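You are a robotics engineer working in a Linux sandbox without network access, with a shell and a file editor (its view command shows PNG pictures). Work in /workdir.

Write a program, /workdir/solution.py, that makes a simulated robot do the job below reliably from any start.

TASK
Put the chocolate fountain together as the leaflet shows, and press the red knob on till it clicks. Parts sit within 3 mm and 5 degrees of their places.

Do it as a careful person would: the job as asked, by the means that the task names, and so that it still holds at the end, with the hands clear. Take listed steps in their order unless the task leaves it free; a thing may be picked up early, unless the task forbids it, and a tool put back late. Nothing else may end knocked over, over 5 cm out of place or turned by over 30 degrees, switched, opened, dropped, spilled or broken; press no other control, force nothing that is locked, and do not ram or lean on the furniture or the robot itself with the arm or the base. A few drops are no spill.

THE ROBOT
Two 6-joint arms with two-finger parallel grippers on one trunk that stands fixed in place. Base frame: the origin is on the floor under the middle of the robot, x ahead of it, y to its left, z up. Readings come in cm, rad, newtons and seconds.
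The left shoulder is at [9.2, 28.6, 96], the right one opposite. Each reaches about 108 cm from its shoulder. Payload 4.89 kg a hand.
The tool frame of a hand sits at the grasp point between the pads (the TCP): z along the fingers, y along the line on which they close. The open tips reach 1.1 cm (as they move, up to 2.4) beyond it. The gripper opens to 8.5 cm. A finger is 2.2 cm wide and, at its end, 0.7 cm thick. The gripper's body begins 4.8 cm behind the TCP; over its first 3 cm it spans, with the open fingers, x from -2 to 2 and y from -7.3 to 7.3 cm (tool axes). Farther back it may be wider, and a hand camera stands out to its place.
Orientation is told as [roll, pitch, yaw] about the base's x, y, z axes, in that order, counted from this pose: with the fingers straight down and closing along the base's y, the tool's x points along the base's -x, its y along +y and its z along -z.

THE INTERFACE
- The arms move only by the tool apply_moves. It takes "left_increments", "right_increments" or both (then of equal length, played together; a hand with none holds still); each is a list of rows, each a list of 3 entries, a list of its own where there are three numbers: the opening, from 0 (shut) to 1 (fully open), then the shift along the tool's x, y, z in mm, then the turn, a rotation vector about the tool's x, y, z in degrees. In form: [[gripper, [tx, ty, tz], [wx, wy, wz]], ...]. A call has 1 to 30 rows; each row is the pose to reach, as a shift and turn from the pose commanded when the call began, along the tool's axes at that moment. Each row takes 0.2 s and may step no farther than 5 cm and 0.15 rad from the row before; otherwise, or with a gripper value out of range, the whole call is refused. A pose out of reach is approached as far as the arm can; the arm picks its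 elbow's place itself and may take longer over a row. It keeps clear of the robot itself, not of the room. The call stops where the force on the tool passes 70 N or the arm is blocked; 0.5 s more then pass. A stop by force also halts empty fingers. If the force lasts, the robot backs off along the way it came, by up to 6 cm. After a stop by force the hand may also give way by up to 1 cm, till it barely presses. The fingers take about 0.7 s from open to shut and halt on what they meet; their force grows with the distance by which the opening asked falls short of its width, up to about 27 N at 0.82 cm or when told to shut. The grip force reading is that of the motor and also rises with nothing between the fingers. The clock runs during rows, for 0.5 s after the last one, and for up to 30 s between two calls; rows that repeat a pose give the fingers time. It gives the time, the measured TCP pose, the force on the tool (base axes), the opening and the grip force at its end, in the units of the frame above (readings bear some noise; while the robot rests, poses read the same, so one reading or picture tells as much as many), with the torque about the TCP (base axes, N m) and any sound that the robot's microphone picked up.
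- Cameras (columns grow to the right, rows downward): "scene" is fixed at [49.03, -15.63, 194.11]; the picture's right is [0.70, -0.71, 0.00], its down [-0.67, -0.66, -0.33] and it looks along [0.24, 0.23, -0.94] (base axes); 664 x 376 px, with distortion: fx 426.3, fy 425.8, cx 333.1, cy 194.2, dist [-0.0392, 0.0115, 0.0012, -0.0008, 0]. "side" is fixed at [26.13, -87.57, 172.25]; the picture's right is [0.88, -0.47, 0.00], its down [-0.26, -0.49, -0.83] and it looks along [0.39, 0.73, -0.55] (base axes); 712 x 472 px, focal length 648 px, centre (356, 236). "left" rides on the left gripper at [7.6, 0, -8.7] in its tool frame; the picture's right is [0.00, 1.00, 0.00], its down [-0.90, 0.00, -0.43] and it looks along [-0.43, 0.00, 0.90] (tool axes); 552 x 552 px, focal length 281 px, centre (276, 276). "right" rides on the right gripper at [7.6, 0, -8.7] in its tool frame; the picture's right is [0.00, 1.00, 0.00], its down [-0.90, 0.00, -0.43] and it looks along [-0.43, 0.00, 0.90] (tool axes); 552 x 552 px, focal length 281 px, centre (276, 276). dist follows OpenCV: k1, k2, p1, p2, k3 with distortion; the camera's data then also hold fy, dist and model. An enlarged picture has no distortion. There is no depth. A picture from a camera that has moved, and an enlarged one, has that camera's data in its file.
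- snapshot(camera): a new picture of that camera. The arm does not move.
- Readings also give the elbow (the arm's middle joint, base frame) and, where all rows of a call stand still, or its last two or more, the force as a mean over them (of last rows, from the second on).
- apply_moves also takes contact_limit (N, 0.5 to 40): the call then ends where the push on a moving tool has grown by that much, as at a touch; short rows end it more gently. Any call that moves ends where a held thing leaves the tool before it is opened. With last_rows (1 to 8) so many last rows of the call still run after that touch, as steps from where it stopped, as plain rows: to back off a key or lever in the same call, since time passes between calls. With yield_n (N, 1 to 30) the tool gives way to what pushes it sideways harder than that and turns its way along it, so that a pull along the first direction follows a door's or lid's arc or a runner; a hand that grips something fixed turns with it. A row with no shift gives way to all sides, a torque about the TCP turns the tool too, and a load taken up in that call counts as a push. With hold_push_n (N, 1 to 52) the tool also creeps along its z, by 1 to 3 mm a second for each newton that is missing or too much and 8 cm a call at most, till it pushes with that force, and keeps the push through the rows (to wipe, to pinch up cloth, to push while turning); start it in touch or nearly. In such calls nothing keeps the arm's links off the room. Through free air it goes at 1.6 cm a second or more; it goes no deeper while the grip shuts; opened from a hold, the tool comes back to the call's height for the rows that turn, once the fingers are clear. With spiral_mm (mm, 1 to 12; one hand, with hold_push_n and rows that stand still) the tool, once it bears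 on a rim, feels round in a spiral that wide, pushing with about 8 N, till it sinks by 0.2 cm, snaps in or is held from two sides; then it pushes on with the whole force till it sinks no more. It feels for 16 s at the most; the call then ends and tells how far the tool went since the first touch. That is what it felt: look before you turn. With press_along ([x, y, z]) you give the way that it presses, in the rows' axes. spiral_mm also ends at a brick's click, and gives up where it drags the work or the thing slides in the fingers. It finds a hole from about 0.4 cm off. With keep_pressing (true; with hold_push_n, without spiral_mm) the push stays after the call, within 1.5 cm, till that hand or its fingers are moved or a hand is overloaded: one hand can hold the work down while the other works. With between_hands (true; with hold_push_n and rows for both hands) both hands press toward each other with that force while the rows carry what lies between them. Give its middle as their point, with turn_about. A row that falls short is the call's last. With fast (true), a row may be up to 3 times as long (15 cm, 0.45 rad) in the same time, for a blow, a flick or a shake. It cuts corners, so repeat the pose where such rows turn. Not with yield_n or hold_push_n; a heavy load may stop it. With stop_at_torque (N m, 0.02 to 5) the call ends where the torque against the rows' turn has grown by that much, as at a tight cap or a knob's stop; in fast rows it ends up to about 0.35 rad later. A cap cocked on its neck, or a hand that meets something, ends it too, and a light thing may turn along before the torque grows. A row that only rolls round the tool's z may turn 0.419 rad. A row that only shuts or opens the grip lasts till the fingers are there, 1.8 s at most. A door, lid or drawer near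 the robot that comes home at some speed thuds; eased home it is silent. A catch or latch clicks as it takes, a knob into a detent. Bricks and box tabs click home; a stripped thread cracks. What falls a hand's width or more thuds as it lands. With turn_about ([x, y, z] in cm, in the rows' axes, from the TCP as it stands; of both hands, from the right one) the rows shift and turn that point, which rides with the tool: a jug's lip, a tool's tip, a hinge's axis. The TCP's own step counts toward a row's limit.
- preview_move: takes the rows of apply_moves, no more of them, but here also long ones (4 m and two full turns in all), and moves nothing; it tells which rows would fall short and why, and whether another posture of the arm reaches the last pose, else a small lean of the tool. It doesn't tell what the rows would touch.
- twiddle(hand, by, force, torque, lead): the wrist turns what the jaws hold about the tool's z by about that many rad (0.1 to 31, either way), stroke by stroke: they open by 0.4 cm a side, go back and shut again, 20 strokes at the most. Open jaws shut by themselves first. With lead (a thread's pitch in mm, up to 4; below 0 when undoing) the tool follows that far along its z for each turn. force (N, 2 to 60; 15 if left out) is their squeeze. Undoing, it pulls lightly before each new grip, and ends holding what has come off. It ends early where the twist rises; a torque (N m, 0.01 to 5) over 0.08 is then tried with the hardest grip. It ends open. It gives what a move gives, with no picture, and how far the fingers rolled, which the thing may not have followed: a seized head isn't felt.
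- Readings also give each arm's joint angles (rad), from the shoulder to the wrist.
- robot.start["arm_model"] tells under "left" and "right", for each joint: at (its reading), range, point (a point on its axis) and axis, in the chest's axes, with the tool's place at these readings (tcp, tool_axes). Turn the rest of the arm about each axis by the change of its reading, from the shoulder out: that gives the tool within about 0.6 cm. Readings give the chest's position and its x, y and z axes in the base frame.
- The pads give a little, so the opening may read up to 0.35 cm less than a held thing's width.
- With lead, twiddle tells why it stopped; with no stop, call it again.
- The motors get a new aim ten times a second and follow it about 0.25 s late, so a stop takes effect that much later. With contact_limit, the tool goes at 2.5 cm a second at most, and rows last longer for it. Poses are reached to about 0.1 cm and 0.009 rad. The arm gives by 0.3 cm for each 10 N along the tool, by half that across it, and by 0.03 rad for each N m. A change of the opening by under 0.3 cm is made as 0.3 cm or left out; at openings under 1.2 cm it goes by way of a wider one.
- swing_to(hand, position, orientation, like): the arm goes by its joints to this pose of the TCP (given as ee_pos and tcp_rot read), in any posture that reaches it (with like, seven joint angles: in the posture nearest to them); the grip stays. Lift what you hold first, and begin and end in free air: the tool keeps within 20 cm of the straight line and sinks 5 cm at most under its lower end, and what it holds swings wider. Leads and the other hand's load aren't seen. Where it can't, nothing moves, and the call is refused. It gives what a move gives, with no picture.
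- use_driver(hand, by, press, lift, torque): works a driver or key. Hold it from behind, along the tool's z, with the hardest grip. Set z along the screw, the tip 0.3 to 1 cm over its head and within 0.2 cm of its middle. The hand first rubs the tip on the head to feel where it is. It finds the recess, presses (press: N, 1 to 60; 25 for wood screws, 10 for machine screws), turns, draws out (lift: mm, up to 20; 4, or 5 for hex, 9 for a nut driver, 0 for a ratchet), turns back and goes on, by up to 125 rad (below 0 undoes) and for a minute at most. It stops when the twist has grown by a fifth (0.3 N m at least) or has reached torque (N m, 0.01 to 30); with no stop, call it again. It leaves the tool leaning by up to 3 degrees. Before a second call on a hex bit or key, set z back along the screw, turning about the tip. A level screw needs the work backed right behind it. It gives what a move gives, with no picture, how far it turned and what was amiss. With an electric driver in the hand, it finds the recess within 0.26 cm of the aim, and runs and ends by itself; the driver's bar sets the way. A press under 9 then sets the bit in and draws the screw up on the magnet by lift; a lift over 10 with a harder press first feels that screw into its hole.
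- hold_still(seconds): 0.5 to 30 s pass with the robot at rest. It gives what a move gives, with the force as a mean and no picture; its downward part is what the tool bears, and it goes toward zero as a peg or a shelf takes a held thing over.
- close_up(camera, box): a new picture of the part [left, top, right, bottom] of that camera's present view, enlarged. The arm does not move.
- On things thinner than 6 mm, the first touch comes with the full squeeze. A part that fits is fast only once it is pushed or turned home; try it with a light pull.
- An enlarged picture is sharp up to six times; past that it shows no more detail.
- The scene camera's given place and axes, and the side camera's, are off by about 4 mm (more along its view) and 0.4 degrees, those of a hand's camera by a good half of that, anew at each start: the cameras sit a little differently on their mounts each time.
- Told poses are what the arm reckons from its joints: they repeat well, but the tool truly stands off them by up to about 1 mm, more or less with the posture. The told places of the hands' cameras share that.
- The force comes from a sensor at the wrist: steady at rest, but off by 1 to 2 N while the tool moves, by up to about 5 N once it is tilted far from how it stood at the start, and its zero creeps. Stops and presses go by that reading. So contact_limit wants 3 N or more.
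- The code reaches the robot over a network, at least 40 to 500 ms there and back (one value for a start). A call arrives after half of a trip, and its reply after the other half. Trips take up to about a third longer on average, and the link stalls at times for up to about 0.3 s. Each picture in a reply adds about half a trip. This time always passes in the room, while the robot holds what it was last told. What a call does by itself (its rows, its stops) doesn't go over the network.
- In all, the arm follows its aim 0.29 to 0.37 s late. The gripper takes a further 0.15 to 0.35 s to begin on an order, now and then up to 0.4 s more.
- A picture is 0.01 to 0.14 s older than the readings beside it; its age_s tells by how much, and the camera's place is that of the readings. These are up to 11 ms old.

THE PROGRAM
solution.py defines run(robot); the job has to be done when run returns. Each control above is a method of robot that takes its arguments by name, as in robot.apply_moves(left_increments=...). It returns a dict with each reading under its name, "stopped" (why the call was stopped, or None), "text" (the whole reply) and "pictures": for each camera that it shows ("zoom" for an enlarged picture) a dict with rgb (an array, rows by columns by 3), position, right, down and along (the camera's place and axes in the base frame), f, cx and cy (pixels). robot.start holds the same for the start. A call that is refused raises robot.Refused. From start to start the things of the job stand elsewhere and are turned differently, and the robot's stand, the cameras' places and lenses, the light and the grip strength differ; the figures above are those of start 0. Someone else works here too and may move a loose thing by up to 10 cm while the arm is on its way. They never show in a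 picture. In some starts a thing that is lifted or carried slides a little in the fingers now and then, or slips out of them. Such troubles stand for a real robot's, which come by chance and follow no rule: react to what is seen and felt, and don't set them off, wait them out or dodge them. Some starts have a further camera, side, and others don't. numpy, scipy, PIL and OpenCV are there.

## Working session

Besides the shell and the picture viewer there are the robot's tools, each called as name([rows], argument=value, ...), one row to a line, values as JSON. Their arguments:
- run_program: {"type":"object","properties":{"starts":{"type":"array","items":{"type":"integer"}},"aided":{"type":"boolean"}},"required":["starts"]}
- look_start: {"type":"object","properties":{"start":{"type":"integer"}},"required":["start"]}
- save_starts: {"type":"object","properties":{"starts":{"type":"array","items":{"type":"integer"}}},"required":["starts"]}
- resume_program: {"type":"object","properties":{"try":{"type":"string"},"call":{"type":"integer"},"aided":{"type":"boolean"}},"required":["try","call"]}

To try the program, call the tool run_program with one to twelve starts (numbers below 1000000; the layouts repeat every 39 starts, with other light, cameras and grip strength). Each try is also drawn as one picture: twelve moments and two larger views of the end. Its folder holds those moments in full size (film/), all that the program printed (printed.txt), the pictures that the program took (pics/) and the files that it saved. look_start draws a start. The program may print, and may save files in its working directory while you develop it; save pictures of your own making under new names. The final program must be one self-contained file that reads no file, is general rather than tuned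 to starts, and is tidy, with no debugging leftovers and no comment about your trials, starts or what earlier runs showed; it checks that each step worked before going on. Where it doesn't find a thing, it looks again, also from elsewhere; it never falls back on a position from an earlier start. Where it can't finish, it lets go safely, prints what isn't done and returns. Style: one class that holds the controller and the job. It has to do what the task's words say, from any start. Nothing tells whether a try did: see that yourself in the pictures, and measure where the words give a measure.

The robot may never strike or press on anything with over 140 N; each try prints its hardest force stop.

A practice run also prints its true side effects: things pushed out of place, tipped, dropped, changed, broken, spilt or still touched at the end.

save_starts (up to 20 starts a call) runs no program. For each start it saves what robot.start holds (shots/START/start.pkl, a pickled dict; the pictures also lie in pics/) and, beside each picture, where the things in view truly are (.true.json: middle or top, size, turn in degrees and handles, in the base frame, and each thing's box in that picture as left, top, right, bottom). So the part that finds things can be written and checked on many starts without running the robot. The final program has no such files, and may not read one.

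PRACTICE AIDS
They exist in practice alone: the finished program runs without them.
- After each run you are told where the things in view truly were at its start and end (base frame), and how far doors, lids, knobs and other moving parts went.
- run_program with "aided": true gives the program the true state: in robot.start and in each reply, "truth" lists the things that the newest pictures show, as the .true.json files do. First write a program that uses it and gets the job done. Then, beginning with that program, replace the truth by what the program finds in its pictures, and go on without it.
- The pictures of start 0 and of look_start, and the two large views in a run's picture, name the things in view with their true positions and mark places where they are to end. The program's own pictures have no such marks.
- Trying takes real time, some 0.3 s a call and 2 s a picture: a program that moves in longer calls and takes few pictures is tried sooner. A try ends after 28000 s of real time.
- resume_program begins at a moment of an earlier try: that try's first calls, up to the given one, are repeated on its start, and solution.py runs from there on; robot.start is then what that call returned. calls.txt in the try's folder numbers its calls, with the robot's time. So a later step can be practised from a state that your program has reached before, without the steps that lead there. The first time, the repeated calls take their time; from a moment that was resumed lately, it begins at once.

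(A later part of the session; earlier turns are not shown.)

```bash
cd /workdir && cat src/c_vision.py src/c_z_survey.py
```

```text
# ---------------------------------------------------------------- pictures

def make_view(picture, mount_error=np.zeros(6)):
    """A picture with its gradients and its camera's pose, corrected for how the camera truly sits."""
    left, _, right = np.linalg.svd(np.stack([picture[key] for key in ("right", "down", "along")], 1))
    told = (np.array(picture["position"], float), left @ right)
    smooth = cv2.GaussianBlur(picture["rgb"].astype(np.float32), (0, 0), 1.0)
    gx, gy = cv2.Sobel(smooth, -1, 1, 0) / 8, cv2.Sobel(smooth, -1, 0, 1) / 8
    return dict(told=told, pose=chain(told, (mount_error[:3], turn(mount_error[3:]))), f=picture["f"],
                centre=np.array([picture["cx"], picture["cy"]]) - 0.5, rgb=picture["rgb"], gx=gx, gy=gy,
                grain=0.5 + 2 * float(np.percentile(np.linalg.norm(gx[::3, ::3], axis=-1), 30)),
                spheres=np.zeros((0, 4)), others=[], maps={})


def project(view, points):
    local = to_local(view["pose"], points)
    return view["f"] * local[..., :2] / np.maximum(local[..., 2:], 0.1) + view["centre"]


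def rays(view, pixels):
    flat = (np.asarray(pixels, float) - view["centre"]) / view["f"]
    return np.concatenate([flat, np.ones_like(flat[..., :1])], -1) @ view["pose"][1].T


def onto_level(view, pixels, height):
    """Where the lines of sight through pixels meet a level plane."""
    eye, ways = view["pose"][0], rays(view, pixels)
    return eye + ways * (height - eye[2]) / np.minimum(ways[..., 2:], -1e-3)


def in_picture(view, pixels, border=4):
    return np.all((pixels > border) & (pixels < np.array(view["rgb"].shape[1::-1]) - 1 - border), axis=-1)


def colour_maps(rgb):
    """How red, how white, how like steel and how like the board's wood each pixel is."""
    r, g, b = np.moveaxis(rgb.astype(np.float32) + 4, -1, 0)
    grey = np.clip((b / r - 0.62) / 0.15, 0, 1)
    return dict(red=np.clip((1 - g / r - 0.42) / 0.15, 0, 1) * np.clip((b / g - 0.65) / 0.15, 0, 1) * (r > 45),
                white=grey * np.clip((g - 110) / 50, 0, 1),
                steel=grey * np.clip((g - 45) / 25, 0, 1),
                wood=((b / g < 0.86) & (g / r > 0.66) & (g / r < 1.0) & (r > 80)).astype(np.float32))


def response_maps(view, scale):
    """Maps of edges in eight directions, then of the colours, of the picture shrunk by scale."""
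    if scale not in view["maps"]:
        small = cv2.resize(view["rgb"].astype(np.float32), None, fx=1 / scale, fy=1 / scale,
                           interpolation=cv2.INTER_AREA)
        smooth = cv2.GaussianBlur(small, (0, 0), 0.6)
        gx, gy = cv2.Sobel(smooth, -1, 1, 0) / 8, cv2.Sobel(smooth, -1, 0, 1) / 8
        xx, yy, xy = (gx * gx).sum(-1), (gy * gy).sum(-1), (gx * gy).sum(-1)
        size, angle = np.sqrt(xx + yy), np.arctan2(2 * xy, xx - yy) / 2
        strength = size / (size + 2 + view["grain"] / scale + cv2.GaussianBlur(size, (0, 0), 3) / 2)
        maps = [strength * np.maximum(np.cos(2 * (angle - k * np.pi / 8)), 0) ** 4 for k in range(8)]
        colours = colour_maps(small)
        view["maps"][scale] = np.stack(maps + [colours[key] for key in ("red", "white", "steel")]).astype(np.float32)
    return view["maps"][scale]


# ---------------------------------------------------------------- matching a part to pictures

def ring(radius, height, angles):
    radius, height, angles = np.broadcast_arrays(radius, height, angles)
    return np.stack([radius * np.cos(angles), radius * np.sin(angles), height], -1)


def hidden_by(shape, points, eye, own):
    """Which points (in the shape's frame) the shape hides from an eye."""
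    ways = unit(eye - points)
    offset = UP * shape["height"] / 2 - points
    along = np.sum(offset * ways, 1)
    chord = np.sqrt(np.maximum(shape["span"] ** 2 - np.sum(offset ** 2, 1) + along ** 2, 0))
    first, last = np.maximum(along - chord, 0.1), np.maximum(along + chord, 0.1)
    steps = first[:, None] + (last - first)[:, None] * np.linspace(0, 1, 70) ** (1.6 if own else 1)
    probes = points[:, None] + steps[..., None] * ways[:, None]
    hidden = table_distance(shape["solid" if own else "hull"], probes) < (-0.02 if own else 0.06)
    flight = shape.get("flight")
    if flight and own:
        turns = (probes[..., 2] - flight["start"]) / flight["pitch"]
        phase = turns - np.arctan2(probes[..., 1], probes[..., 0]) / (2 * np.pi)
        off = (phase + 0.5) % 1 - 0.5
        hidden |= ((np.abs(off) < 0.07) & (np.abs(turns - off - flight["turns"] / 2) < flight["turns"] / 2)
                   & (np.hypot(probes[..., 0], probes[..., 1]) < flight["radius"] - 0.05) & (steps > 0.3))
    return hidden.any(1)


def unobstructed(view, points):
    """Which points the camera sees past the hand and past the other parts that it knows of."""
    eye = view["pose"][0]
    free = in_picture(view, project(view, points))
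    if len(view["spheres"]):
        ways, offset = unit(points - eye), view["spheres"][:, :3] - eye
        along = ways @ offset.T
        crossing = np.sum(offset ** 2, 1) - along ** 2 < (view["spheres"][:, 3] + 0.05) ** 2
        free &= ~np.any(crossing & (along > 2) & (along < np.linalg.norm(points - eye, axis=1)[:, None] + 0.2), 1)
    for name, pose in view["others"]:
        if free.any():
            free[free] = ~hidden_by(SHAPES[name], to_local(pose, points[free]), to_local(pose, eye), False)
    return free


def edge_points(name, pose, view, count):
    """About count points on the part's rims and silhouette that face the camera: places, tangents, weights."""
    shape, eye = SHAPES[name], to_local(pose, view["pose"][0])
    flight = shape.get("flight")
    gap = (sum(2 * np.pi * rim[0] for rim in shape["rims"]) + shape["height"] * (4 if flight else 2)) / count
    points, tangents, weights = [], [], []

    def add(places, ways, weight):
        points.append(places)
        tangents.append(np.broadcast_to(ways, places.shape))
        weights.append(np.full(len(places), weight))

    for radius, height, weight in shape["rims"]:
        n = max(int(2 * np.pi * radius / gap), count // 16)
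        angles = np.arange(n) * 2 * np.pi / n
        add(ring(radius, height, angles), ring(1, 0, angles + np.pi / 2), weight * 2 * np.pi * radius / n)
    reach, bearing = max(np.hypot(eye[0], eye[1]), 1e-6), np.arctan2(eye[1], eye[0])
    for (r0, z0), (r1, z1) in zip(shape["outline"], shape["outline"][1:]):
        length = np.hypot(r1 - r0, z1 - z0)
        cosine = (r0 - (r1 - r0) / (z1 - z0) * (z0 - eye[2])) / reach if z1 > z0 else 2
        if abs(cosine) < 0.97 and length > 0.3:
            n = int(length / gap) + 2
            share = (np.arange(n) + 0.5) / n
            for angle in bearing + np.arccos(cosine) * np.array([-1, 1]):
                add(ring(r0 + (r1 - r0) * share, z0 + (z1 - z0) * share, angle),
                    unit(ring(r1 - r0, z1 - z0, angle)), length / n * (2 if max(r0, r1) < 0.95 else 0.7))
    if flight:
        n = int(2 * np.pi * flight["radius"] * flight["turns"] / gap)
        angles = (np.arange(n) + 0.5) / n * 2 * np.pi * flight["turns"]
        rise = flight["pitch"] / (2 * np.pi)
        facing = np.sign(np.cos(angles - bearing)) * np.sign(eye[2] - flight["start"] - rise * angles)
        add(ring(flight["radius"], flight["start"] + rise * angles - facing * flight["thickness"] / 2, angles),
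            unit(ring(flight["radius"], rise, angles + np.pi / 2)), gap)
    points, tangents, weights = np.vstack(points), np.vstack(tangents), np.concatenate(weights)
    keep = ~hidden_by(shape, points, eye, True)
    return to_world(pose, points[keep]), tangents[keep] @ pose[1].T, weights[keep]


def face_points(name, pose, view):
    """Points on the part's surface that show its own colour rather than a reflection of the board."""
    shape, eye = SHAPES[name], to_local(pose, view["pose"][0])
    corners = np.array(shape["outline"] + shape["outline"][:1], float)
    marks = np.concatenate([[0], np.cumsum(np.linalg.norm(np.diff(corners, axis=0), axis=1))])
    at = (np.arange(240) + 0.5) / 240 * marks[-1]
    angles = np.arange(240) * 2.4
    points = ring(np.interp(at, marks, corners[:, 0]), np.interp(at, marks, corners[:, 1]), angles)
    step = np.diff(corners, axis=0)[np.searchsorted(marks, at) - 1]
    normals = unit(ring(step[:, 1], -step[:, 0], angles))
    keep = (np.sum(normals * unit(eye - points), 1) > 0.4) & ~hidden_by(shape, points, eye, True)
    return to_world(pose, points[keep])


def picture_normals(view, points, tangents):
    pixels = project(view, points)
    ways = unit(project(view, points + 0.01 * tangents) - pixels)
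    return pixels, np.stack([ways[:, 1], -ways[:, 0]], 1)


def slide_template(name, pose, view, reach, cell):
    """Best match of the part's edges and colour within reach across the view: (score, shift in pixels)."""
    per_cm = view["f"] / max(to_local(view["pose"], middle(name, pose))[2], 1)
    scale = max(1, int(round(per_cm * cell)))
    maps, half = response_maps(view, scale), int(reach * per_cm / scale) + 1
    points, tangents, weights = edge_points(name, pose, view, 160)
    faces = face_points(name, pose, view)
    keep, faces = unobstructed(view, points), faces[unobstructed(view, faces)]
    if weights[keep].sum() < 0.15 * weights.sum() or keep.sum() < 8:
        return 0.0, np.zeros(2)
    pixels, normals = picture_normals(view, points[keep], tangents[keep])
    bins = np.round(np.arctan2(normals[:, 1], normals[:, 0]) / (np.pi / 8)).astype(int) % 8
    if (scale, half) not in view["maps"]:
        padded = np.pad(maps, ((0, 0), (half, half + 2), (half, half + 2)))
        view["maps"][scale, half] = np.lib.stride_tricks.sliding_window_view(padded, (2 * half + 1,) * 2, (1, 2))
    windows = view["maps"][scale, half]

    def mean_response(layers, places, shares):
        col, row = ((places + 0.5) / scale).astype(int).T
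        return np.tensordot((shares / shares.sum()).astype(np.float32), windows[layers, row, col], 1)

    score = mean_response(bins, pixels, weights[keep])
    if len(faces) > 4:
        colour = SHAPES[name]["colour"]
        share = 0.3 if colour == "steel" else 0.9
        layer = 8 + ("red", "white", "steel").index(colour)
        score *= 1 - share + share * mean_response(layer, project(view, faces), np.ones(len(faces)))
    row, col = np.unravel_index(score.argmax(), score.shape)
    return float(score[row, col]), (np.array([col, row]) - half) * float(scale)


def nearest_edges(view, pixels, normals, reach):
    """Offset along each normal of the most likely edge within reach pixels, and how distinct that edge is."""
    steps = np.linspace(-reach - 1, reach + 1, 2 * int(reach) + 13)
    probes = (pixels[:, None] + steps[:, None] * normals[:, None]).astype(np.float32)
    gx, gy = (cv2.remap(view[key], probes, None, cv2.INTER_LINEAR, borderMode=cv2.BORDER_REPLICATE)
              for key in ("gx", "gy"))
    nx, ny = normals[:, None, :1], normals[:, None, 1:]
    across, along = np.linalg.norm(gx * nx + gy * ny, axis=-1), np.linalg.norm(gx * ny - gy * nx, axis=-1)
    before, here, after = across[:, :-2], across[:, 1:-1], across[:, 2:]
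    clear = np.maximum(here - 1.5 * along[:, 1:-1] - view["grain"] / 2, 0)
    distinct = np.where((here > before) & (here >= after), clear / (clear + view["grain"] + here.max(1)[:, None] / 5), 0)
    best = np.argmax(distinct * np.exp(-0.5 * (steps[1:-1] / reach) ** 2), 1)
    before, here, after, distinct = (a[np.arange(len(best)), best] for a in (before, here, after, distinct))
    refinement = np.clip(0.5 * (before - after) / np.minimum(before - 2 * here + after, -1e-6), -0.5, 0.5)
    return steps[1:-1][best] + refinement * (steps[1] - steps[0]), distinct


def edge_equations(name, pose, view, reach):
    """Linear equations for a small shift and turn of the part about its middle that puts it on the edges seen.

    Returns the rows, the offsets in pixels, their weights, the share of the edges in sight that are matched
    and the share of its edges that are in sight.
    """
    points, tangents, weights = edge_points(name, pose, view, 420)
    keep = unobstructed(view, points)
    if keep.sum() < 10:
        return np.zeros((0, 6)), np.zeros(0), np.zeros(0), 0.0, 0.0
    in_sight = weights[keep].sum() / weights.sum()
    points, tangents, weights = points[keep], tangents[keep], weights[keep] / weights[keep].sum()
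    pixels, normals = picture_normals(view, points, tangents)
    offsets, distinct = nearest_edges(view, pixels, normals, reach)
    local = to_local(view["pose"], points)
    pull = np.column_stack([normals, -np.sum(normals * local[:, :2], 1) / local[:, 2]]) * view["f"] / local[:, 2:]
    pull = pull @ view["pose"][1].T
    rows = np.hstack([pull, np.cross(points - middle(name, pose), pull)])
    tolerance = max(1.2, 0.022 * view["f"] / np.median(local[:, 2]))
    matched = np.sum(weights * np.minimum(2 * distinct, 1) * (np.abs(offsets) < tolerance))
    return rows, offsets, 150 * weights * distinct / (1 + (3 * offsets / reach) ** 2) ** 2, matched, in_sight


def nudged(name, pose, change):
    centre, rotation = middle(name, pose), turn(change[3:])
    return centre + change[:3] + rotation @ (pose[0] - centre), rotation @ pose[1]


def fit_pose(name, pose, views, slack, reach=0.2):
    """Pull a pose onto the edges in the views; slack is how far it may give (3 shifts, 3 turns).

    Returns the pose, the share of matched edges and the share of edges in sight.
    """
    prior, total, matched, in_sight = np.diag(1 / np.square(slack)), np.zeros(6), [], []
    for share in (1, 1, 0.7, 0.5, 0.35, 0.25, 0.18, 0.18, 0.18):
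        matrix, vector, matched, in_sight = prior.copy(), -prior @ total, [], []
        for view in views:
            per_cm = view["f"] / max(to_local(view["pose"], middle(name, pose))[2], 1)
            rows, offsets, weights, good, seen = edge_equations(name, pose, view, max(2, share * reach * per_cm))
            matrix += rows.T @ (rows * weights[:, None])
            vector += rows.T @ (weights * offsets)
            matched.append(good)
            in_sight.append(seen)
        change = np.linalg.solve(matrix, vector)
        pose, total = nudged(name, pose, change), total + change
    return pose, float(np.dot(matched, in_sight) / max(sum(in_sight), 1e-9)), max(in_sight)


def match_pose(name, pose, view, reach, cell, level):
    """Slide a pose across the view, on its level or square to the line of sight, to its best match."""
    score, shift = slide_template(name, pose, view, reach, cell)
    centre = middle(name, pose)
    pixel = project(view, centre) + shift
    if level:
        return score, shifted(pose, onto_level(view, pixel, centre[2]) - centre)
    eye = view["pose"][0]
    return score, shifted(pose, eye + unit(rays(view, pixel)) * np.linalg.norm(centre - eye) - centre)


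# ---------------------------------------------------------------- finding things

def find_board(views):
    """Pose of the middle of the board's top (x points away from the robot), or None."""
    step, best = 0.25, (0.45, None)
    inner, outer = ((np.array(BOARD_SIZE[::-1]) + 2 * margin) / step for margin in (0, 3))
    inner, outer = (tuple(int(v) // 2 * 2 + 1 for v in size) for size in (inner, outer))
    grid = np.stack(np.meshgrid(np.arange(25, 115, step), np.arange(-75, 75, step), [0], indexing="ij"), -1)[:, :, 0]
    woods = [colour_maps(cv2.blur(view["rgb"], (3, 3)))["wood"] for view in views]
    for yaw in np.radians([0, 1, -1, 2, -2, 4, -4, 6, -6, 9, -9, 12, -12]):
        points = to_world((UP * BOARD_HEIGHT, turn(yaw * UP)), grid)
        wood, seen = np.zeros((2,) + grid.shape[:2], np.float32)
        for view, mask in zip(views, woods):
            pixels = project(view, points).astype(np.float32)
            wood += cv2.remap(mask, pixels, None, cv2.INTER_LINEAR) * in_picture(view, pixels, 0)
            seen += in_picture(view, pixels, 0)
        vote = np.where(seen > 0, wood / np.maximum(seen, 1) - 0.3, 0).astype(np.float32)
        within, around = (cv2.boxFilter(vote, -1, size, normalize=False, borderType=cv2.BORDER_CONSTANT)
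                          for size in (inner, outer))
        score = (2 * within - around) / np.prod(inner) - 0.01 * bool(yaw)
        if score.max() > best[0]:
            best = score.max(), (points[np.unravel_index(score.argmax(), score.shape)], turn(yaw * UP))
    return best[1]


def resting_pose(name, axis, point, floor, spin=0.0):
    """The part with its axis along a direction, its middle over a point, and touching a level floor."""
    shape, axes = SHAPES[name], swing(UP, unit(axis)) @ turn(spin * UP)
    corners = np.array(shape["outline"], float)
    if "flight" in shape:
        corners = np.vstack([corners, [(shape["radius"], 2), (shape["radius"], 11)]])
    lowest = np.min(corners[:, 1] * axes[2, 2] - corners[:, 0] * np.hypot(axes[0, 2], axes[1, 2]))
    foot = point - axes[:, 2] * shape["height"] / 2
    return np.array([foot[0], foot[1], floor - lowest]), axes


def ways_to_rest(name, point, board, upright):
    """Poses in which a part may be found over a point: standing, or else tipped, lying or upside down."""
    beyond = np.abs(to_local(board, point)[:2]) - np.array(BOARD_SIZE) / 2
    floors = [board[0][2]] * bool(beyond.max() < 5) + [board[0][2] - BOARD_THICKNESS] * bool(beyond.max() > -5)
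    spins = np.arange(6) * np.pi / 3 if name == "auger" else [0]
    if upright:
        return [resting_pose(name, UP, point, floors[0], spin) for spin in spins]
    leans = {"auger": [90], "tower": [89], "knob": [87], "crown cup": [15, 31, 112]}.get(name, [8, 16, 28])
    headings = {"auger": 48, "tower": 24, "knob": 12}.get(name, 8)
    poses = [resting_pose(name, -UP, point, floors[0]), resting_pose(name, UP, point, floors[-1])]
    for angle, heading, spin in itertools.product(np.radians(leans), np.arange(headings) * 2 * np.pi / headings, spins[::2]):
        if angle > 1 or len(floors) == 2 or beyond.max() > 0:
            axis = ring(np.sin(angle), np.cos(angle), heading)
            poses.append(resting_pose(name, axis, point, floors[0] if angle > 1 else floors[-1], spin))
    return poses


def near_board(board, point):
    local = to_local(board, point)
    return -BOARD_SIZE[0] / 2 - 7 < local[0] < BOARD_SIZE[0] / 2 + 1.5 and abs(local[1]) < BOARD_SIZE[1] / 2 + 13


def find_part(name, views, board, upright):
    """Where the part may be on or beside the board: (share of matched edges, pose), best first."""
    trials = []
    for x, y in itertools.product((-16, -4, 8, 14), np.arange(-48, 49, 12)):
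        point = to_world(board, np.array([x, y, 0]))
        offsets = [np.abs(project(view, point) / view["rgb"].shape[1::-1] - 0.5).max() for view in views]
        if min(offsets) < 0.6:
            view = views[int(np.argmin(offsets))]
            for pose in ways_to_rest(name, point, board, upright):
                trials.append((*match_pose(name, pose, view, 8, 0.17, True), view))
    found = []
    for _, pose, view in sorted(trials, key=lambda trial: -trial[0])[:5 if upright and name != "auger" else 14]:
        score, pose = match_pose(name, pose, view, 1, 0.1, True)
        give = 0.003 if upright else 0.08
        pose, matched, in_sight = fit_pose(name, pose, [view], (0.3, 0.3, 0.4, give, give, give + (name == "auger")))
        if near_board(board, middle(name, pose)) and in_sight > 0.4:
            found.append((np.sqrt(matched * slide_template(name, pose, view, 0.1, 0.1)[0]), pose))
    return sorted(found, key=lambda item: -item[0])
```

```bash
cd /workdir && cat src/d_arm.py src/e_class.py dev/mk.sh dev/e4.py dev/lib.py
```

```text
# ---------------------------------------------------------------- arms and paths

def arm_geometry(start, hand):
    """Link lengths and joint ranges of an arm; the left one is treated as the right one's mirror image."""
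    model = start["arm_model"][hand]
    point, axis = np.array(model["point"]), np.array(model["axis"])
    across = unit(axis[1])
    upper, fore = (np.linalg.norm(np.cross(point[b] - point[a], across)) for a, b in ((1, 3), (3, 4)))
    limits = np.array(model["range"])[[0, 1, 3, 4, 5, 6]] + (0.08, -0.08)
    limits[2:5] = (0.3, 2.6), (0.4, 4.1), (0.3, 2.45)
    mirror = np.array([1, -1 if hand == "left" else 1, 1])
    return dict(mirror=mirror, root=(point[0] + start["chest position"]) * mirror, upper=upper, fore=fore,
                offset=abs((point[5] - point[0]) @ across), wrist=abs((point[6] - point[5]) @ axis[5]),
                hand=(model["tcp"] - point[5]) @ model["tool_axes"][2], limits=limits)


def joints_for(arm, pose):
    """Joint angles, elbow up, that put the tool at a pose; None if that isn't comfortably in reach."""
    axes = pose[1] * arm["mirror"][:, None] * arm["mirror"]
    centre = pose[0] * arm["mirror"] - arm["hand"] * axes[:, 2] - arm["root"]
    pan = np.arctan2(centre[1], centre[0]) - np.arcsin(min(arm["offset"] / np.hypot(centre[0], centre[1]), 1))
    ahead, across = np.array([np.cos(pan), np.sin(pan), 0]), np.array([-np.sin(pan), np.cos(pan), 0])
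    link = unit(np.cross(axes[:, 2], across))
    out, high = (centre - arm["wrist"] * link) @ ahead, centre[2] - arm["wrist"] * link[2]
    cosine = (out ** 2 + high ** 2 - arm["upper"] ** 2 - arm["fore"] ** 2) / (2 * arm["upper"] * arm["fore"])
    elbow = np.arccos(np.clip(cosine, -1, 1))
    lift = np.arctan2(out, high) - np.arctan2(arm["fore"] * np.sin(elbow), arm["upper"] + arm["fore"] * cosine)
    joints = np.array([pan, lift, elbow, (lift + elbow + np.pi / 2 - np.arctan2(link @ ahead, link[2])) % (2 * np.pi),
                       np.arccos(np.clip(axes[:, 2] @ across, -1, 1)),
                       np.arctan2(axes[:, 1] @ link, -axes[:, 0] @ link)])
    return joints if np.all((joints > arm["limits"][:, 0]) & (joints < arm["limits"][:, 1])) else None


def arm_at(arm, joints):
    """The tool's pose at these joint angles, and spheres that cover the forearm and wrist."""
    pan, lift, elbow, pitch, bend, roll = joints
    ahead, across = np.array([np.cos(pan), np.sin(pan), 0]), np.array([-np.sin(pan), np.cos(pan), 0])
    upper, fore, link = (np.sin(a) * ahead + np.cos(a) * UP
                         for a in (lift, lift + elbow, lift + elbow + np.pi / 2 - pitch))
    end = arm["root"] + arm["upper"] * upper + arm["fore"] * fore
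    wrist = end + arm["offset"] * across
    z = np.cos(bend) * across + np.sin(bend) * np.cross(across, link)
    x = -np.cos(roll) * link - np.sin(roll) * np.cross(z, link)
    centres = ([end - fore * back for back in (0, 6, 12, 20, 28)] + [end + across * k for k in (-2, 5, 9)]
               + [wrist + link * k for k in (-2, 2, 6)])
    axes = np.stack([x, np.cross(z, x), z], 1) * arm["mirror"][:, None] * arm["mirror"]
    return (((wrist + arm["wrist"] * link + arm["hand"] * z) * arm["mirror"], axes),
            np.column_stack([np.array(centres) * arm["mirror"], np.full(len(centres), 4.9)]))


def sample_leg(pose_at, step):
    """Poses along a curve, eased at both ends, at most step cm and a proportionate turn apart."""
    probes = [pose_at(share) for share in np.linspace(0, 1, 9)]
    pace = max(max(np.linalg.norm(b[0] - a[0]) / step, np.linalg.norm(turn_vector(b[1] @ a[1].T)) / (0.03 * step))
               for a, b in zip(probes, probes[1:]))
    speeds = np.concatenate([[0.35, 0.7], np.ones(max(int(np.ceil(8 * pace - 1.9)), 0)), [0.6, 0.25]])
    return [pose_at(share) for share in np.cumsum(speeds) / speeds.sum()]


def straight_leg(start, goal, step=4.0, laps=0):
    """A straight line on which the tool turns about the vertical and changes its tilt evenly."""
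    first, last = (np.arctan2(-pose[1][0, 1], pose[1][1, 1]) for pose in (start, goal))
    sweep = (last - first + np.pi) % (2 * np.pi) - np.pi + 2 * np.pi * laps
    tilted = turn(-first * UP) @ start[1]
    change = turn_vector(turn(-last * UP) @ goal[1] @ tilted.T)
    return sample_leg(lambda share: (start[0] + share * (goal[0] - start[0]),
                                     turn((first + share * sweep) * UP) @ turn(share * change) @ tilted), step)


def joint_leg(arm, start, goal):
    """The path on which every joint turns evenly; None if an end is out of reach."""
    first, last = joints_for(arm, start), joints_for(arm, goal)
    if first is None or last is None:
        return None
    return sample_leg(lambda share: arm_at(arm, first + share * (last - first))[0], 4.0)


def part_spheres(name):
    """Small spheres on a part's outer surface, in its own frame."""
    shape = SHAPES[name]
    corners = np.array([corner for corner in shape["outline"] if corner[0] > 0.3 * shape["radius"]])
    if "flight" in shape:
        corners = np.vstack([corners, [(shape["radius"], z) for z in np.arange(0.6, 12.5, 1.5)]])
    points = ring(corners[:, :1], corners[:, 1:], np.arange(16) * np.pi / 8).reshape(-1, 3)
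    return np.column_stack([points, np.full(len(points), 0.1)])


def placed(pose, spheres):
    return np.column_stack([to_world(pose, spheres[:, :3]), spheres[:, 3]])


class Setback(Exception):
    """A step didn't work and has to be tried afresh."""


class FountainBuilder:
    """Drives both arms through the leaflet's steps."""

    def __init__(self, robot):
        self.robot = robot
        self.reading = {}
        self.tool = {}
        self.note(robot.start)
        self.arms = {hand: arm_geometry(robot.start, hand) for hand in HANDS}
        self.lenses = {camera: make_view(picture) for camera, picture in robot.start["pictures"].items()}
        self.mount = {hand: chain(inverse(self.tool[hand]), self.lenses[hand]["told"]) for hand in HANDS}
        self.mount_error = {}
        self.opening = {hand: FULL_OPENING for hand in HANDS}
        self.held = {}
        self.board = None
        self.poses = {}
        self.fitted = ["base"]

    # ------------------------------------------------------------ moving

    def note(self, reply):
        """Keep the newest readings."""
        self.reading.update(reply)
        for hand in HANDS:
            if hand + "_ee_pos" in reply:
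                self.tool[hand] = (np.array(reply[hand + "_ee_pos"], float),
                                   Rotation.from_euler("xyz", reply[hand + "_tcp_rot"]).as_matrix() @ FINGERS_DOWN)
        return reply

    def gap(self, hand):
        return self.reading[hand + "_finger_gap"]

    def follow(self, hand, path, **options):
        """Move the tool through the poses of a path; returns why it was stopped, or None."""
        for first in range(0, len(path), 30):
            here = self.tool[hand]
            rows = [[self.opening[hand] / FULL_OPENING, (10 * to_local(here, position)).tolist(),
                     np.degrees(turn_vector(here[1].T @ axes)).tolist()] for position, axes in path[first:first + 30]]
            reply = self.note(self.robot.apply_moves(**{hand + "_increments": rows}, **options))
            if reply["stopped"]:
                return reply["stopped"]
        return None

    def set_opening(self, hand, opening):
        self.opening[hand] = float(np.clip(opening, 0, FULL_OPENING))
        self.follow(hand, [self.tool[hand]] * 3)

    def room(self, spheres, skip=()):
        """Least distance from spheres to the worktop, to what stands behind the board and to the parts."""
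        centres, radii = spheres[:, :3], spheres[:, 3]
        if self.board is None:
            return np.min(centres[:, 2] - radii) - BOARD_HEIGHT - 18
        local = to_local(self.board, centres)
        beyond = np.column_stack([np.abs(local[:, :2]) - np.array(BOARD_SIZE) / 2, local[:, 2]])
        board = np.linalg.norm(np.maximum(beyond, 0), axis=1) + np.minimum(beyond.max(1), 0)
        behind = BOARD_SIZE[0] / 2 + 1 - local[:, 0]
        backdrop = np.maximum.reduce([behind, 0.89 * behind + 0.45 * (local[:, 2] - 3), local[:, 2] - 26.5])
        distance = np.minimum.reduce([board, local[:, 2] + BOARD_THICKNESS, backdrop])
        for name, pose in self.poses.items():
            if name not in skip:
                distance = np.minimum(distance, table_distance(SHAPES[name]["hull"], to_local(pose, centres)))
        return np.min(distance - radii)

    def clearance(self, hand, pose, opening=None, skip=(), load=True):
        """Room around the arm, the hand and its load at a tool pose; minus infinity if that is out of reach."""
        joints = joints_for(self.arms[hand], pose)
        if joints is None:
            return -np.inf
        if opening is None:
            opening = max(self.gap(hand), self.opening[hand])
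        spheres = [arm_at(self.arms[hand], joints)[1] + (0, 0, 0, 0.5), placed(pose, hand_spheres(opening))]
        if load and hand in self.held:
            name, grip = self.held[hand]
            spheres.append(placed(chain(pose, grip), part_spheres(name)))
        spheres = np.vstack(spheres)
        outward = spheres[:, 1] * -self.arms[hand]["mirror"][1]
        return min(self.room(spheres, skip), np.min(outward - spheres[:, 3]) + 42)

    def passable(self, hand, path, margin, start):
        """Whether the arm can follow a path from start without a jump of its joints and with room around it."""
        joints = [joints_for(self.arms[hand], pose) for pose in path]
        if any(angles is None for angles in joints):
            return False
        first = joints_for(self.arms[hand], start)
        if np.abs(np.diff(joints if first is None else [first] + joints, axis=0)).max() > 0.6:
            return False
        for a, b in zip([start] + path, path):
            halfway = ((a[0] + b[0]) / 2, turn(turn_vector(b[1] @ a[1].T) / 2) @ a[1])
            if min(self.clearance(hand, halfway), self.clearance(hand, b)) < margin:
                return False
        return True

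    def link(self, hand, start, goal, margin):
        """A free path in one leg, or None."""
        for laps in (0, 1, -1, None):
            path = joint_leg(self.arms[hand], start, goal) if laps is None else straight_leg(start, goal, laps=laps)
            if path and self.passable(hand, path, margin, start):
                return path
        return None

    def raised(self, hand, pose, rise):
        """A pose higher up, drawn toward the shoulder as far as the arm needs."""
        arm = self.arms[hand]
        inward = unit((arm["root"] * arm["mirror"] - pose[0]) * (1, 1, 0))
        for pull in (0, 4, 8, 12, 18, 25):
            higher = shifted(pose, rise * UP + pull * inward)
            if joints_for(arm, higher) is not None:
                break
        return higher

    def route(self, hand, goal):
        """A free path to a pose: direct, else over the top, else by way of the hand's resting place."""
        start = self.tool[hand]
        ends = [min(2.0, max(self.clearance(hand, pose), -0.5) - 0.2) for pose in (start, goal)]
        path = self.link(hand, start, goal, 2.0) or (
            np.linalg.norm(goal[0] - start[0]) < 12 and self.link(hand, start, goal, min(ends)))
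        if path:
            return path
        for via_rest, height in itertools.product((False, True), (16, 22, 28, 34, 40, 46)):
            over = [self.raised(hand, pose, max(BOARD_HEIGHT + height - pose[0][2], 0.1)) for pose in (start, goal)]
            stops = [start, over[0]] + [self.rest_pose(hand, 20)] * via_rest + [over[1], goal]
            margins = [ends[0]] + [2.0] * (1 + via_rest) + [ends[1]]
            path = []
            for a, b, margin in zip(stops, stops[1:], margins):
                leg = self.link(hand, a, b, margin)
                if leg is None:
                    break
                path += leg + [b]
            else:
                return path
        return None

    def travel(self, hand, goal):
        """Go to a pose through free air."""
        path = self.route(hand, goal)
        if path is None:
            raise Setback("no free way for the %s hand" % hand)
        stop = self.follow(hand, path + [goal])
        if stop:
            raise Setback("the %s hand was stopped on its way: %s" % (hand, stop))
        self.settle(hand, goal, 0.3)

    def settle(self, hand, goal, tolerance):
        """Correct the tool's pose till it reads within tolerance of the goal."""
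        for _ in range(4):
            position, axes = self.tool[hand]
            if (np.linalg.norm(goal[0] - position) < tolerance
                    and np.linalg.norm(turn_vector(goal[1] @ axes.T)) < max(tolerance / 10, 0.002)):
                return
            self.follow(hand, straight_leg(self.tool[hand], goal, 2.0) + [goal])

    def rest_pose(self, hand, sideways=56):
        return np.array([38, -sideways * self.arms[hand]["mirror"][1], BOARD_HEIGHT + 36]), tool_axes(0, 0)

    def park(self, hand):
        if np.linalg.norm(self.tool[hand][0] - self.rest_pose(hand)[0]) > 2:
            self.travel(hand, self.rest_pose(hand))

    # ------------------------------------------------------------ looking

    def look(self, camera, point, radius, skip=()):
        """An enlarged view of a ball round a point, knowing what may be in the way; None if out of sight."""
        lens = self.lenses[camera]
        if camera in HANDS:
            lens = dict(lens, pose=chain(self.tool[camera], self.mount[camera]))
        size = np.array(lens["rgb"].shape[1::-1])
        offset = to_local(lens["pose"], point)
        pixel = project(lens, point)
        if offset[2] < 2 or np.any(pixel < 0) or np.any(pixel > size):
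            return None
        half = max(lens["f"] * radius * np.linalg.norm(offset) / offset[2] ** 2, size.min() / 12)
        half = np.minimum(half * size / size.min(), size / 2)
        pixel = np.clip(pixel, half, size - half)
        box = [int(round(value)) for value in (*(pixel - half), *(pixel + half))]
        view = make_view(self.robot.close_up(camera=camera, box=box)["pictures"]["zoom"],
                         self.mount_error.get(camera, np.zeros(6)))
        if camera in HANDS:
            self.tool[camera] = chain(view["told"], inverse(self.mount[camera]))
        view["spheres"] = np.vstack([placed(self.tool[hand], hand_spheres(self.gap(hand))) for hand in HANDS])
        carried = [(name, chain(self.tool[hand], grip)) for hand, (name, grip) in self.held.items()]
        view["others"] = [(name, pose) for name, pose in list(self.poses.items()) + carried if name not in skip]
        return view

#!/bin/bash
cd /workdir; cat src/*.py > solution.py; for f in "$@"; do echo >> solution.py; cat dev/$f >> solution.py; done; python3 -m py_compile solution.py
import pickle
def run(robot):
    b=FountainBuilder(robot); out={}
    for h in HANDS: b.park(h)
    print(b.reading['time_s'],b.tool['left'][0],b.tool['right'][0])
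    T={t['name']:t for t in robot.start['truth']}
    a=np.array(T['white auger']['centre']); c=np.array([a[0]-9.5,a[1]-13.5,91.4])
    out['full']=robot.close_up(camera='scene',box=[0,0,664,376])['pictures']['zoom']
    def keep(v): return dict(rgb=v['rgb'],position=v['told'][0],right=v['told'][1][:,0],down=v['told'][1][:,1],along=v['told'][1][:,2],f=v['f'],cx=v['centre'][0]+.5,cy=v['centre'][1]+.5)
    out['scene']=[keep(b.look('scene',c+[-2,y,0],23)) for y in (-28,0,28)]
    out['hand']=[]
    for h,y in (('left',20),('right',-20)):
        b.travel(h,(c+[-12,y,36],tool_axes(0,-20))); out['hand'].append(keep(b.look(h,c+[0,y,0],30))); b.park(h)
    pickle.dump((out,T,c),open('survey.pkl','wb'))
import glob as _g
exec(''.join(open(f).read() for f in sorted(_g.glob('/workdir/src/*.py'))))
import pickle,json,sys,time,os
sys.path.insert(0,'/workdir/dev')
from mont import mont
np.set_printoptions(precision=3,suppress=True,linewidth=170)
NAMES={'fountain base':'base','chocolate basin':'basin','white auger':'auger','fountain tower':'tower','red auger knob':'knob','shaft':'base'}
def overlay(view,items,label=''):
    im=view['rgb'][:,:,::-1].copy()
    for name,pose in items:
        P,T,w=edge_points(name,pose,view,420); k=unobstructed(view,P)
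        if k.sum()<3: continue
        uv,N=picture_normals(view,P[k],T[k]); o,d=nearest_edges(view,uv,N,2.5)
        for u,oo,dd in zip(uv,o,d): cv2.circle(im,tuple(int(v) for v in np.round(u*8)),8,(0,255,0) if abs(oo)<1.2 and dd>.25 else (255,0,255),-1,cv2.LINE_AA,3)
    cv2.putText(im,label,(3,16),0,.55,(0,0,0),3); cv2.putText(im,label,(3,16),0,.55,(0,255,255),1)
    return im
```

```bash
cd /workdir && cat dev/t3.py dev/mont.py dev/ls.py dev/cal.py && python3 dev/ls.py | head -30; ls start0/pics
```

```text
exec(open('/workdir/dev/lib.py').read())
for f in sorted(_g.glob('runs/*/survey.pkl')):
    out,T,c=pickle.load(open(f,'rb')); T={NAMES.get(k,k):v for k,v in T.items()}
    for key in ('scene','hand'):
        t=time.time()
        V=[make_view(p) for p in out[key]]; b=find_board([make_view(out['full'])] if key=='scene' else V)
        s=f'{f[9:17]} {key} board '+(f'{(b[0]-c)[:2].round(1)} {np.degrees(turn_vector(b[1])[2]):.0f}' if b else 'None')
        b=b or (c,np.eye(3))
        for n in SHAPES:
            F=find_part(n,V,b,True)
            e=[np.linalg.norm(middle(n,p)[:2]-T[n]['centre'][:2]) for q,p in F]
            good=max([q for (q,p),d in zip(F,e) if d<1.8],default=0); bad=max([q for (q,p),d in zip(F,e) if d>=1.8],default=0)
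            s+=f' {n[:3]} {good*100:.0f}/{bad*100:.0f}'+('!' if bad>=good else '')+('t' if T[n]['tilt'] else '')
        print(s,'%.0fs'%(time.time()-t),flush=True)
import sys, cv2, numpy as np
def mont(files, out, cols, w):
    ims=[]
    for f in files:
        im=cv2.imread(f) if isinstance(f,str) else f
        h=int(im.shape[0]*w/im.shape[1]); ims.append(cv2.resize(im,(w,h),interpolation=cv2.INTER_AREA if w<im.shape[1] else cv2.INTER_CUBIC))
    H=max(i.shape[0] for i in ims)
    rows=(len(ims)+cols-1)//cols
    M=np.zeros((rows*H,cols*w,3),np.uint8)
    for k,im in enumerate(ims):
        M[(k//cols)*H:(k//cols)*H+im.shape[0],(k%cols)*w:(k%cols+1)*w]=im
    cv2.imwrite(out,M)
if __name__=='__main__':
    mont(sys.argv[4:],sys.argv[1],int(sys.argv[2]),int(sys.argv[3]))
import pickle, json, glob, numpy as np, cv2, os,sys
ids=[int(a) for a in sys.argv[1:]] or sorted(int(x) for x in os.listdir('shots'))
for i in ids:
    s=pickle.load(open(f'shots/{i}/start.pkl','rb'))
    th={}
    for f in glob.glob(f'shots/{i}/pics/*.true.json'):
        for t in json.load(open(f))['things']: th[t['name']]=t
    print(i, list(s['pictures']), '; '.join(f"{n.split()[0] if 'tier' in n else n.split()[-1]} {t['centre']} t{t['tilt']}" if 'size' in t else str(t) for n,t in th.items()))
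import pickle,cv2,numpy as np,sys
sys.path.insert(0,'dev'); from mont import mont
from kin import *
from scipy.optimize import least_squares
np.set_printoptions(precision=3,suppress=True,linewidth=170)
out,T=pickle.load(open('runs/005_start19/views.pkl','rb'))
C={'small tier':[(2.15,3),(1.85,3)],'medium tier':[(2.35,3),(2.05,3)],'large tier':[(2.55,3),(2.25,3)],'crown cup':[(2.8,2.4),(2.6,2.4)],
 'fountain tower':[(1.8,13),(1.5,13)],'chocolate basin':[(8.3,2.8),(7.85,2.9)],'shaft':[(.8,6.2)],'red auger knob':[(1,1.6)]}
T['shaft']=T['fountain base']
def cam(z,e=np.zeros(6)):
    R=np.stack([z['right'],z['down'],z['along']],1); U,_,V=np.linalg.svd(R); R=U@V
    return z['position']+R@e[:3],R@rotv(e[3:])
def proj(z,P,e=np.zeros(6)):
    p,R=cam(z,e); v=(P-p)@R
    return np.stack([z['cx']+z['f']*v[...,0]/v[...,2]-.5,z['cy']+z['f']*v[...,1]/v[...,2]-.5],-1)
ph=np.linspace(0,2*np.pi,90,endpoint=False)
def circ(c,r,zz,ph=ph): return np.stack([c[0]+r*np.cos(ph),c[1]+r*np.sin(ph),0*ph+91.4+zz],-1)
def nrm(uv):
    t=np.roll(uv,-1,0)-np.roll(uv,1,0); t/=np.linalg.norm(t,axis=1)[:,None]; return np.c_[t[:,1],-t[:,0]]
def samp(im,uv):
    return cv2.remap(im,uv[...,0].astype('f4'),uv[...,1].astype('f4'),cv2.INTER_LINEAR,borderMode=cv2.BORDER_REPLICATE)
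V=[]
for h,n,z in out:
    im=cv2.GaussianBlur(z['rgb'].astype('f4'),(0,0),1.2)
    z['gx']=cv2.Sobel(im,-1,1,0)/8; z['gy']=cv2.Sobel(im,-1,0,1)/8
    if n in C and z['position'][2]>105: V.append([h,n,z])
def gr(z,uv,N):
    return np.linalg.norm(samp(z['gx'],uv)*N[...,:1]+samp(z['gy'],uv)*N[...,1:],axis=-1)
def edges(z,uv,N,w):
    s=np.arange(-w,w+.1,.5); g=gr(z,uv[:,None]+s[:,None]*N[:,None],N[:,None]); k=g[:,1:-1].argmax(1)+1; i=np.arange(len(k))
    a,b,c=g[i,k-1],g[i,k],g[i,k+1]; ok=(b>a)&(b>c)&(b>2.5)&(uv>3).all(1)&(uv<548).all(1)
    return uv+(s[k]+.25*(a-c)/np.minimum(a-2*b+c,-1e-6))[:,None]*N,ok
if __name__=='__main__':
  names=list(C); 
  # coarse shift
  sh=[]
  for h,n,z in V:
    uv=[proj(z,circ(T[n],*c)) for c in C[n]]; N=np.vstack([nrm(u) for u in uv]); uv=np.vstack(uv)
    w=int(z['f']/30*.6); best=(0,)
    d=np.stack(np.meshgrid(np.arange(-w,w+1,2.),np.arange(-w,w+1,2.)),-1).reshape(-1,2)
    g=np.minimum(gr(z,uv[None]+d[:,None],N[None]),8).mean(1); sh.append(d[g.argmax()])
  def unpack(x):
    E={'left':x[:6],'right':x[6:12]}; k=12; P={};D={}
    for n in names:
        P[n]=T[n][:2]+x[k:k+2]; k+=2; D[n]=np.array(C[n])+x[k:k+2*len(C[n])].reshape(-1,2); k+=2*len(C[n])
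    return E,P,D,x[k:].reshape(-1,3)
  x=np.zeros(12+sum(2+2*len(c) for c in C.values())+3*len(V))
  for it in range(5):
    E,P,D,dv=unpack(x); obs=[]
    for i,(h,n,z) in enumerate(V):
        o=[]
        for c in D[n]:
            uv=proj(z,circ(P[n],*c)+dv[i],E[h])+(sh[i] if it==0 else 0); N=nrm(uv); q,ok=edges(z,uv,N,4 if it<2 else 2.5); o.append((q,N,ok))
        obs.append(o)
    def res(x,split=False):
        E,P,D,dv=unpack(x); r=[]
        for i,(h,n,z) in enumerate(V):
            for c,(q,N,ok) in zip(D[n],obs[i]): r.append(((proj(z,circ(P[n],*c)+dv[i],E[h])-q)*N).sum(1)[ok]*.5)
        if split: return r
        r.append(dv.ravel()/.04*.5)
        for n in names: r.append((P[n]-T[n][:2])/.04*.5); r.append([(D[n][0][1]-C[n][0][1])/(.02 if 'tier' in n or 'tower' in n or 'cup' in n else 1)])
        return np.concatenate(r)
    x=least_squares(res,x,loss='soft_l1',f_scale=.5,max_nfev=8,x_scale='jac').x
  E,P,D,dv=unpack(x); print(E)
  for n in names: print(n,P[n]-T[n][:2],D[n].ravel())
  print(dv.std(0),np.abs(dv).max(0)); print([round(float(np.median(abs(r)))*2,2) if len(r) else -1 for r in res(x,True)])
  pickle.dump((E,P,dv),open('dev/cal.pkl','wb'))
0 ['scene', 'right', 'left', 'side'] base [68.4, 14.1, 95.7] t0; basin [75.2, 43.8, 92.8] t0; auger [82.0, 26.5, 99.2] t0; tower [73.0, 27.7, 97.9] t0; large [74.7, -15.4, 92.9] t0; medium [60.0, -3.5, 92.9] t0; small [77.7, -1.5, 92.9] t0; cup [59.1, -20.4, 92.6] t0; knob [63.4, 48.6, 92.4] t0
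1 ['scene', 'right', 'left', 'side'] base [75.2, 13.0, 95.7] t0; basin [81.0, 40.0, 92.8] t0; auger [87.0, 26.5, 99.2] t0; tower [66.0, 25.0, 97.9] t0; large [83.5, -16.0, 92.9] t0; medium [70.0, -2.0, 92.9] t0; small [84.8, -1.6, 92.9] t0; cup [67.9, -17.4, 92.6] t0; knob [64.4, 46.7, 92.4] t0
2 ['scene', 'right', 'left', 'side'] base [65.2, -2.0, 95.7] t0; basin [70.5, 26.9, 92.8] t0; auger [77.0, 11.5, 99.2] t0; tower [80.0, -1.1, 97.9] t0; large [72.8, -30.2, 92.9] t0; medium [55.1, -16.4, 92.9] t0; small [75.1, -15.4, 92.9] t0; cup [55.2, -33.1, 92.6] t0; knob [56.5, 28.6, 92.4] t0; board [67.5, -2.0, 91.7] t0
3 ['scene', 'right', 'left', 'side'] base [62.7, 1.6, 95.7] t0; basin [70.6, 28.4, 92.8] t0; auger [76.6, 14.9, 99.2] t0; tower [62.0, 14.2, 97.9] t0; large [68.0, -35.8, 92.9] t0; medium [59.6, -13.6, 92.9] t0; small [71.1, -12.7, 92.9] t0; cup [50.5, -27.9, 92.2] t32; knob [54.2, 29.0, 92.4] t0; board [67.1, 1.4, 91.7] t0
4 ['scene', 'right', 'left', 'side'] base [60.6, -4.8, 95.7] t0; basin [71.0, 20.0, 92.8] t0; auger [77.0, 6.5, 99.2] t0; tower [60.5, 7.0, 97.9] t0; large [71.7, -37.8, 92.9] t0; medium [60.0, -22.0, 92.9] t0; small [77.5, -21.0, 92.9] t0; cup [59.1, -39.1, 92.6] t0; knob [52.7, 19.7, 92.4] t0; board [67.5, -7.0, 91.7] t0
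5 ['scene', 'right', 'left', 'side'] base [71.9, 9.2, 95.7] t0; basin [81.0, 35.0, 92.8] t0; auger [87.0, 21.5, 99.2] t0; tower [67.5, 29.5, 97.9] t0; large [83.5, -21.0, 92.9] t0; medium [70.0, -7.0, 92.9] t0; small [87.9, -0.9, 92.9] t0; cup [62.4, -18.2, 92.6] t0; knob [63.4, 43.4, 92.4] t0
6 ['scene', 'right', 'left', 'side'] base [53.3, 0.4, 95.7] t0; basin [66.0, 25.0, 92.8] t0; auger [72.0, 11.5, 99.2] t0; tower [51.6, 16.4, 97.9] t0; large [64.5, -41.3, 92.9] t13; medium [50.4, -15.3, 92.9] t0; small [68.5, 0.2, 92.9] t0; cup [49.1, -28.9, 92.6] t0; knob [49.5, 29.5, 92.4] t0; board [62.5, -2.0, 91.7] t0
7 ['scene', 'right', 'left', 'side'] base [70.7, 6.7, 95.7] t0; basin [76.0, 25.0, 92.8] t0; auger [82.0, 11.5, 99.2] t0; tower [83.6, -1.6, 97.9] t0; large [75.5, -34.0, 92.9] t0; medium [61.6, -16.1, 92.9] t0; small [80.5, -18.0, 92.9] t0; cup [64.0, -34.4, 92.6] t0; knob [62.2, 28.0, 92.4] t0; board [72.5, -2.0, 91.7] t0
8 ['scene', 'right', 'left', 'side'] base [69.2, 7.7, 95.7] t0; basin [73.9, 34.5, 92.8] t0; auger [82.0, 16.5, 99.2] t0; tower [82.6, 3.0, 97.9] t0; large [78.5, -26.0, 92.9] t0; medium [65.0, -12.0, 92.9] t0; small [79.3, -11.8, 92.9] t0; cup [59.2, -27.4, 92.6] t0; knob [60.9, 37.4, 92.4] t0; board [72.5, 3.0, 91.7] t0
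9 ['scene', 'right', 'left', 'side'] base [83.0, -2.3, 95.7] t0; basin [81.0, 25.0, 92.8] t0; auger [87.0, 11.5, 99.2] t0; tower [66.5, 11.8, 97.9] t0; large [83.5, -31.0, 92.9] t0; medium [66.3, 0.9, 92.9] t0; small [85.5, -18.0, 92.9] t0; cup [65.8, -38.4, 92.6] t0; knob [65.7, 27.9, 92.4] t0
10 ['scene', 'right', 'left', 'side'] base [65.2, 13.0, 95.7] t0; basin [68.6, 46.4, 92.8] t0; auger [77.0, 26.5, 99.2] t0; tower [66.7, 26.2, 97.9] t0; large [73.5, -16.0, 92.9] t0; medium [60.0, -2.0, 92.9] t0; small [71.6, -2.4, 92.9] t0; cup [56.6, -12.5, 92.6] t0; knob [53.5, 46.4, 92.4] t0; board [67.5, 13.0, 91.7] t0
11 ['scene', 'right', 'left', 'side'] base [78.0, -0.1, 95.7] t0; basin [81.0, 25.0, 92.8] t0; auger [87.0, 11.5, 99.2] t0; tower [74.2, 12.8, 97.9] t0; large [85.8, -31.6, 92.9] t0; medium [70.0, -17.0, 92.9] t0; small [84.7, -14.8, 92.9] t0; cup [69.6, -33.4, 92.6] t0; knob [64.6, 27.5, 92.4] t0; board [77.5, -2.0, 91.7] t0
12 ['scene', 'right', 'left', 'side'] base [67.2, 11.2, 95.7] t0; basin [71.0, 35.0, 92.8] t0; auger [77.0, 21.5, 99.2] t0; tower [58.1, 23.2, 97.9] t0; large [73.5, -21.0, 92.9] t0; medium [64.9, -6.4, 92.9] t0; small [78.3, -3.0, 92.9] t0; cup [55.7, -17.8, 92.6] t0; knob [52.9, 37.6, 92.4] t0; board [67.5, 8.0, 91.7] t0
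13 ['scene', 'right', 'left', 'side'] base [73.3, 15.7, 95.7] t0; basin [71.0, 40.0, 92.8] t0; auger [77.0, 26.5, 99.2] t0; tower [59.7, 20.9, 97.9] t0; large [75.7, -17.9, 92.9] t0; medium [64.1, -3.2, 92.9] t0; small [78.2, -2.0, 92.9] t0; cup [61.7, -17.7, 92.6] t0; knob [55.7, 37.7, 92.4] t0; board [67.5, 13.0, 91.7] t0
14 ['scene', 'right', 'left', 'side'] base [70.2, 8.0, 95.7] t0; basin [72.1, 35.5, 92.8] t0; auger [82.0, 21.5, 99.2] t0; tower [67.7, 23.0, 97.9] t0; large [77.5, -27.3, 92.9] t0; medium [61.8, -8.4, 92.9] t0; small [80.5, -8.0, 92.9] t0; cup [55.9, -21.4, 92.1] t31; knob [55.9, 33.1, 91.0] t86; board [72.5, 8.0, 91.7] t0
15 ['scene', 'right', 'left', 'side'] base [62.5, 1.7, 95.7] t0; basin [71.0, 30.0, 92.8] t0; auger [77.0, 16.5, 99.2] t0; tower [56.8, 23.9, 97.9] t0; large [72.0, -31.4, 92.9] t0; medium [60.0, -12.0, 92.9] t0; small [76.0, -8.1, 92.9] t0; cup [52.1, -22.7, 92.6] t0; knob [58.2, 38.3, 92.4] t0; board [67.5, 3.0, 91.7] t0
16 ['scene', 'right', 'left', 'side'] base [75.2, -2.0, 95.7] t0; basin [81.0, 25.0, 92.8] t0; auger [87.0, 11.5, 99.2] t0; tower [69.3, 10.1, 97.9] t0; large [83.5, -31.0, 92.9] t0; medium [70.0, -17.0, 92.9] t0; small [85.5, -18.0, 92.9] t0; cup [70.2, -38.7, 92.6] t0; knob [69.0, 32.4, 92.4] t0; board [77.5, -2.0, 91.7] t0
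17 ['scene', 'right', 'left', 'side'] base [60.2, 8.0, 95.7] t0; basin [66.0, 35.0, 92.8] t0; auger [72.0, 21.5, 99.2] t0; tower [72.5, 3.2, 97.9] t0; large [68.5, -21.0, 92.9] t0; medium [51.4, -6.8, 92.9] t0; small [68.1, -7.0, 92.9] t0; cup [51.0, -18.1, 92.6] t0; knob [51.0, 44.1, 92.4] t0; board [62.5, 8.0, 91.7] t0; {'name': 'kitchen scale tare button', 'centre': [81.4, 16.5, 91.9], 'handles': [[81.4, 16.5, 92.1]], 'moves': 'slides', 'axis': [0.0, 0.0, -1.0], 'now': -0.0, 'shut_open': [0.0, 0.2]}
18 ['scene', 'right', 'left', 'side'] base [70.1, 6.2, 95.7] t0; basin [76.0, 25.0, 92.8] t0; auger [82.0, 11.5, 99.2] t0; tower [84.4, 0.1, 97.9] t0; large [75.8, -33.5, 92.9] t0; medium [60.9, -16.6, 92.9] t0; small [80.5, -18.0, 92.9] t0; cup [62.9, -37.6, 92.6] t0; knob [59.0, 29.0, 92.4] t0
19 ['scene', 'right', 'left', 'side'] base [56.5, -0.6, 95.7] t0; basin [66.0, 25.0, 92.8] t0; auger [72.0, 11.5, 99.2] t0; tower [72.8, -5.5, 97.9] t0; large [66.2, -37.8, 92.9] t0; medium [55.0, -17.0, 92.9] t0; small [70.5, -18.0, 92.9] t0; cup [51.8, -28.9, 92.6] t0; knob [50.8, 31.7, 92.4] t0; board [62.5, -2.0, 91.7] t0; leaflet [89.5, -18.5, 103.3] t0
000_left.json
000_left.png
000_right.json
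000_right.png
000_scene.json
000_scene.png
000_side.json
000_side.png
```

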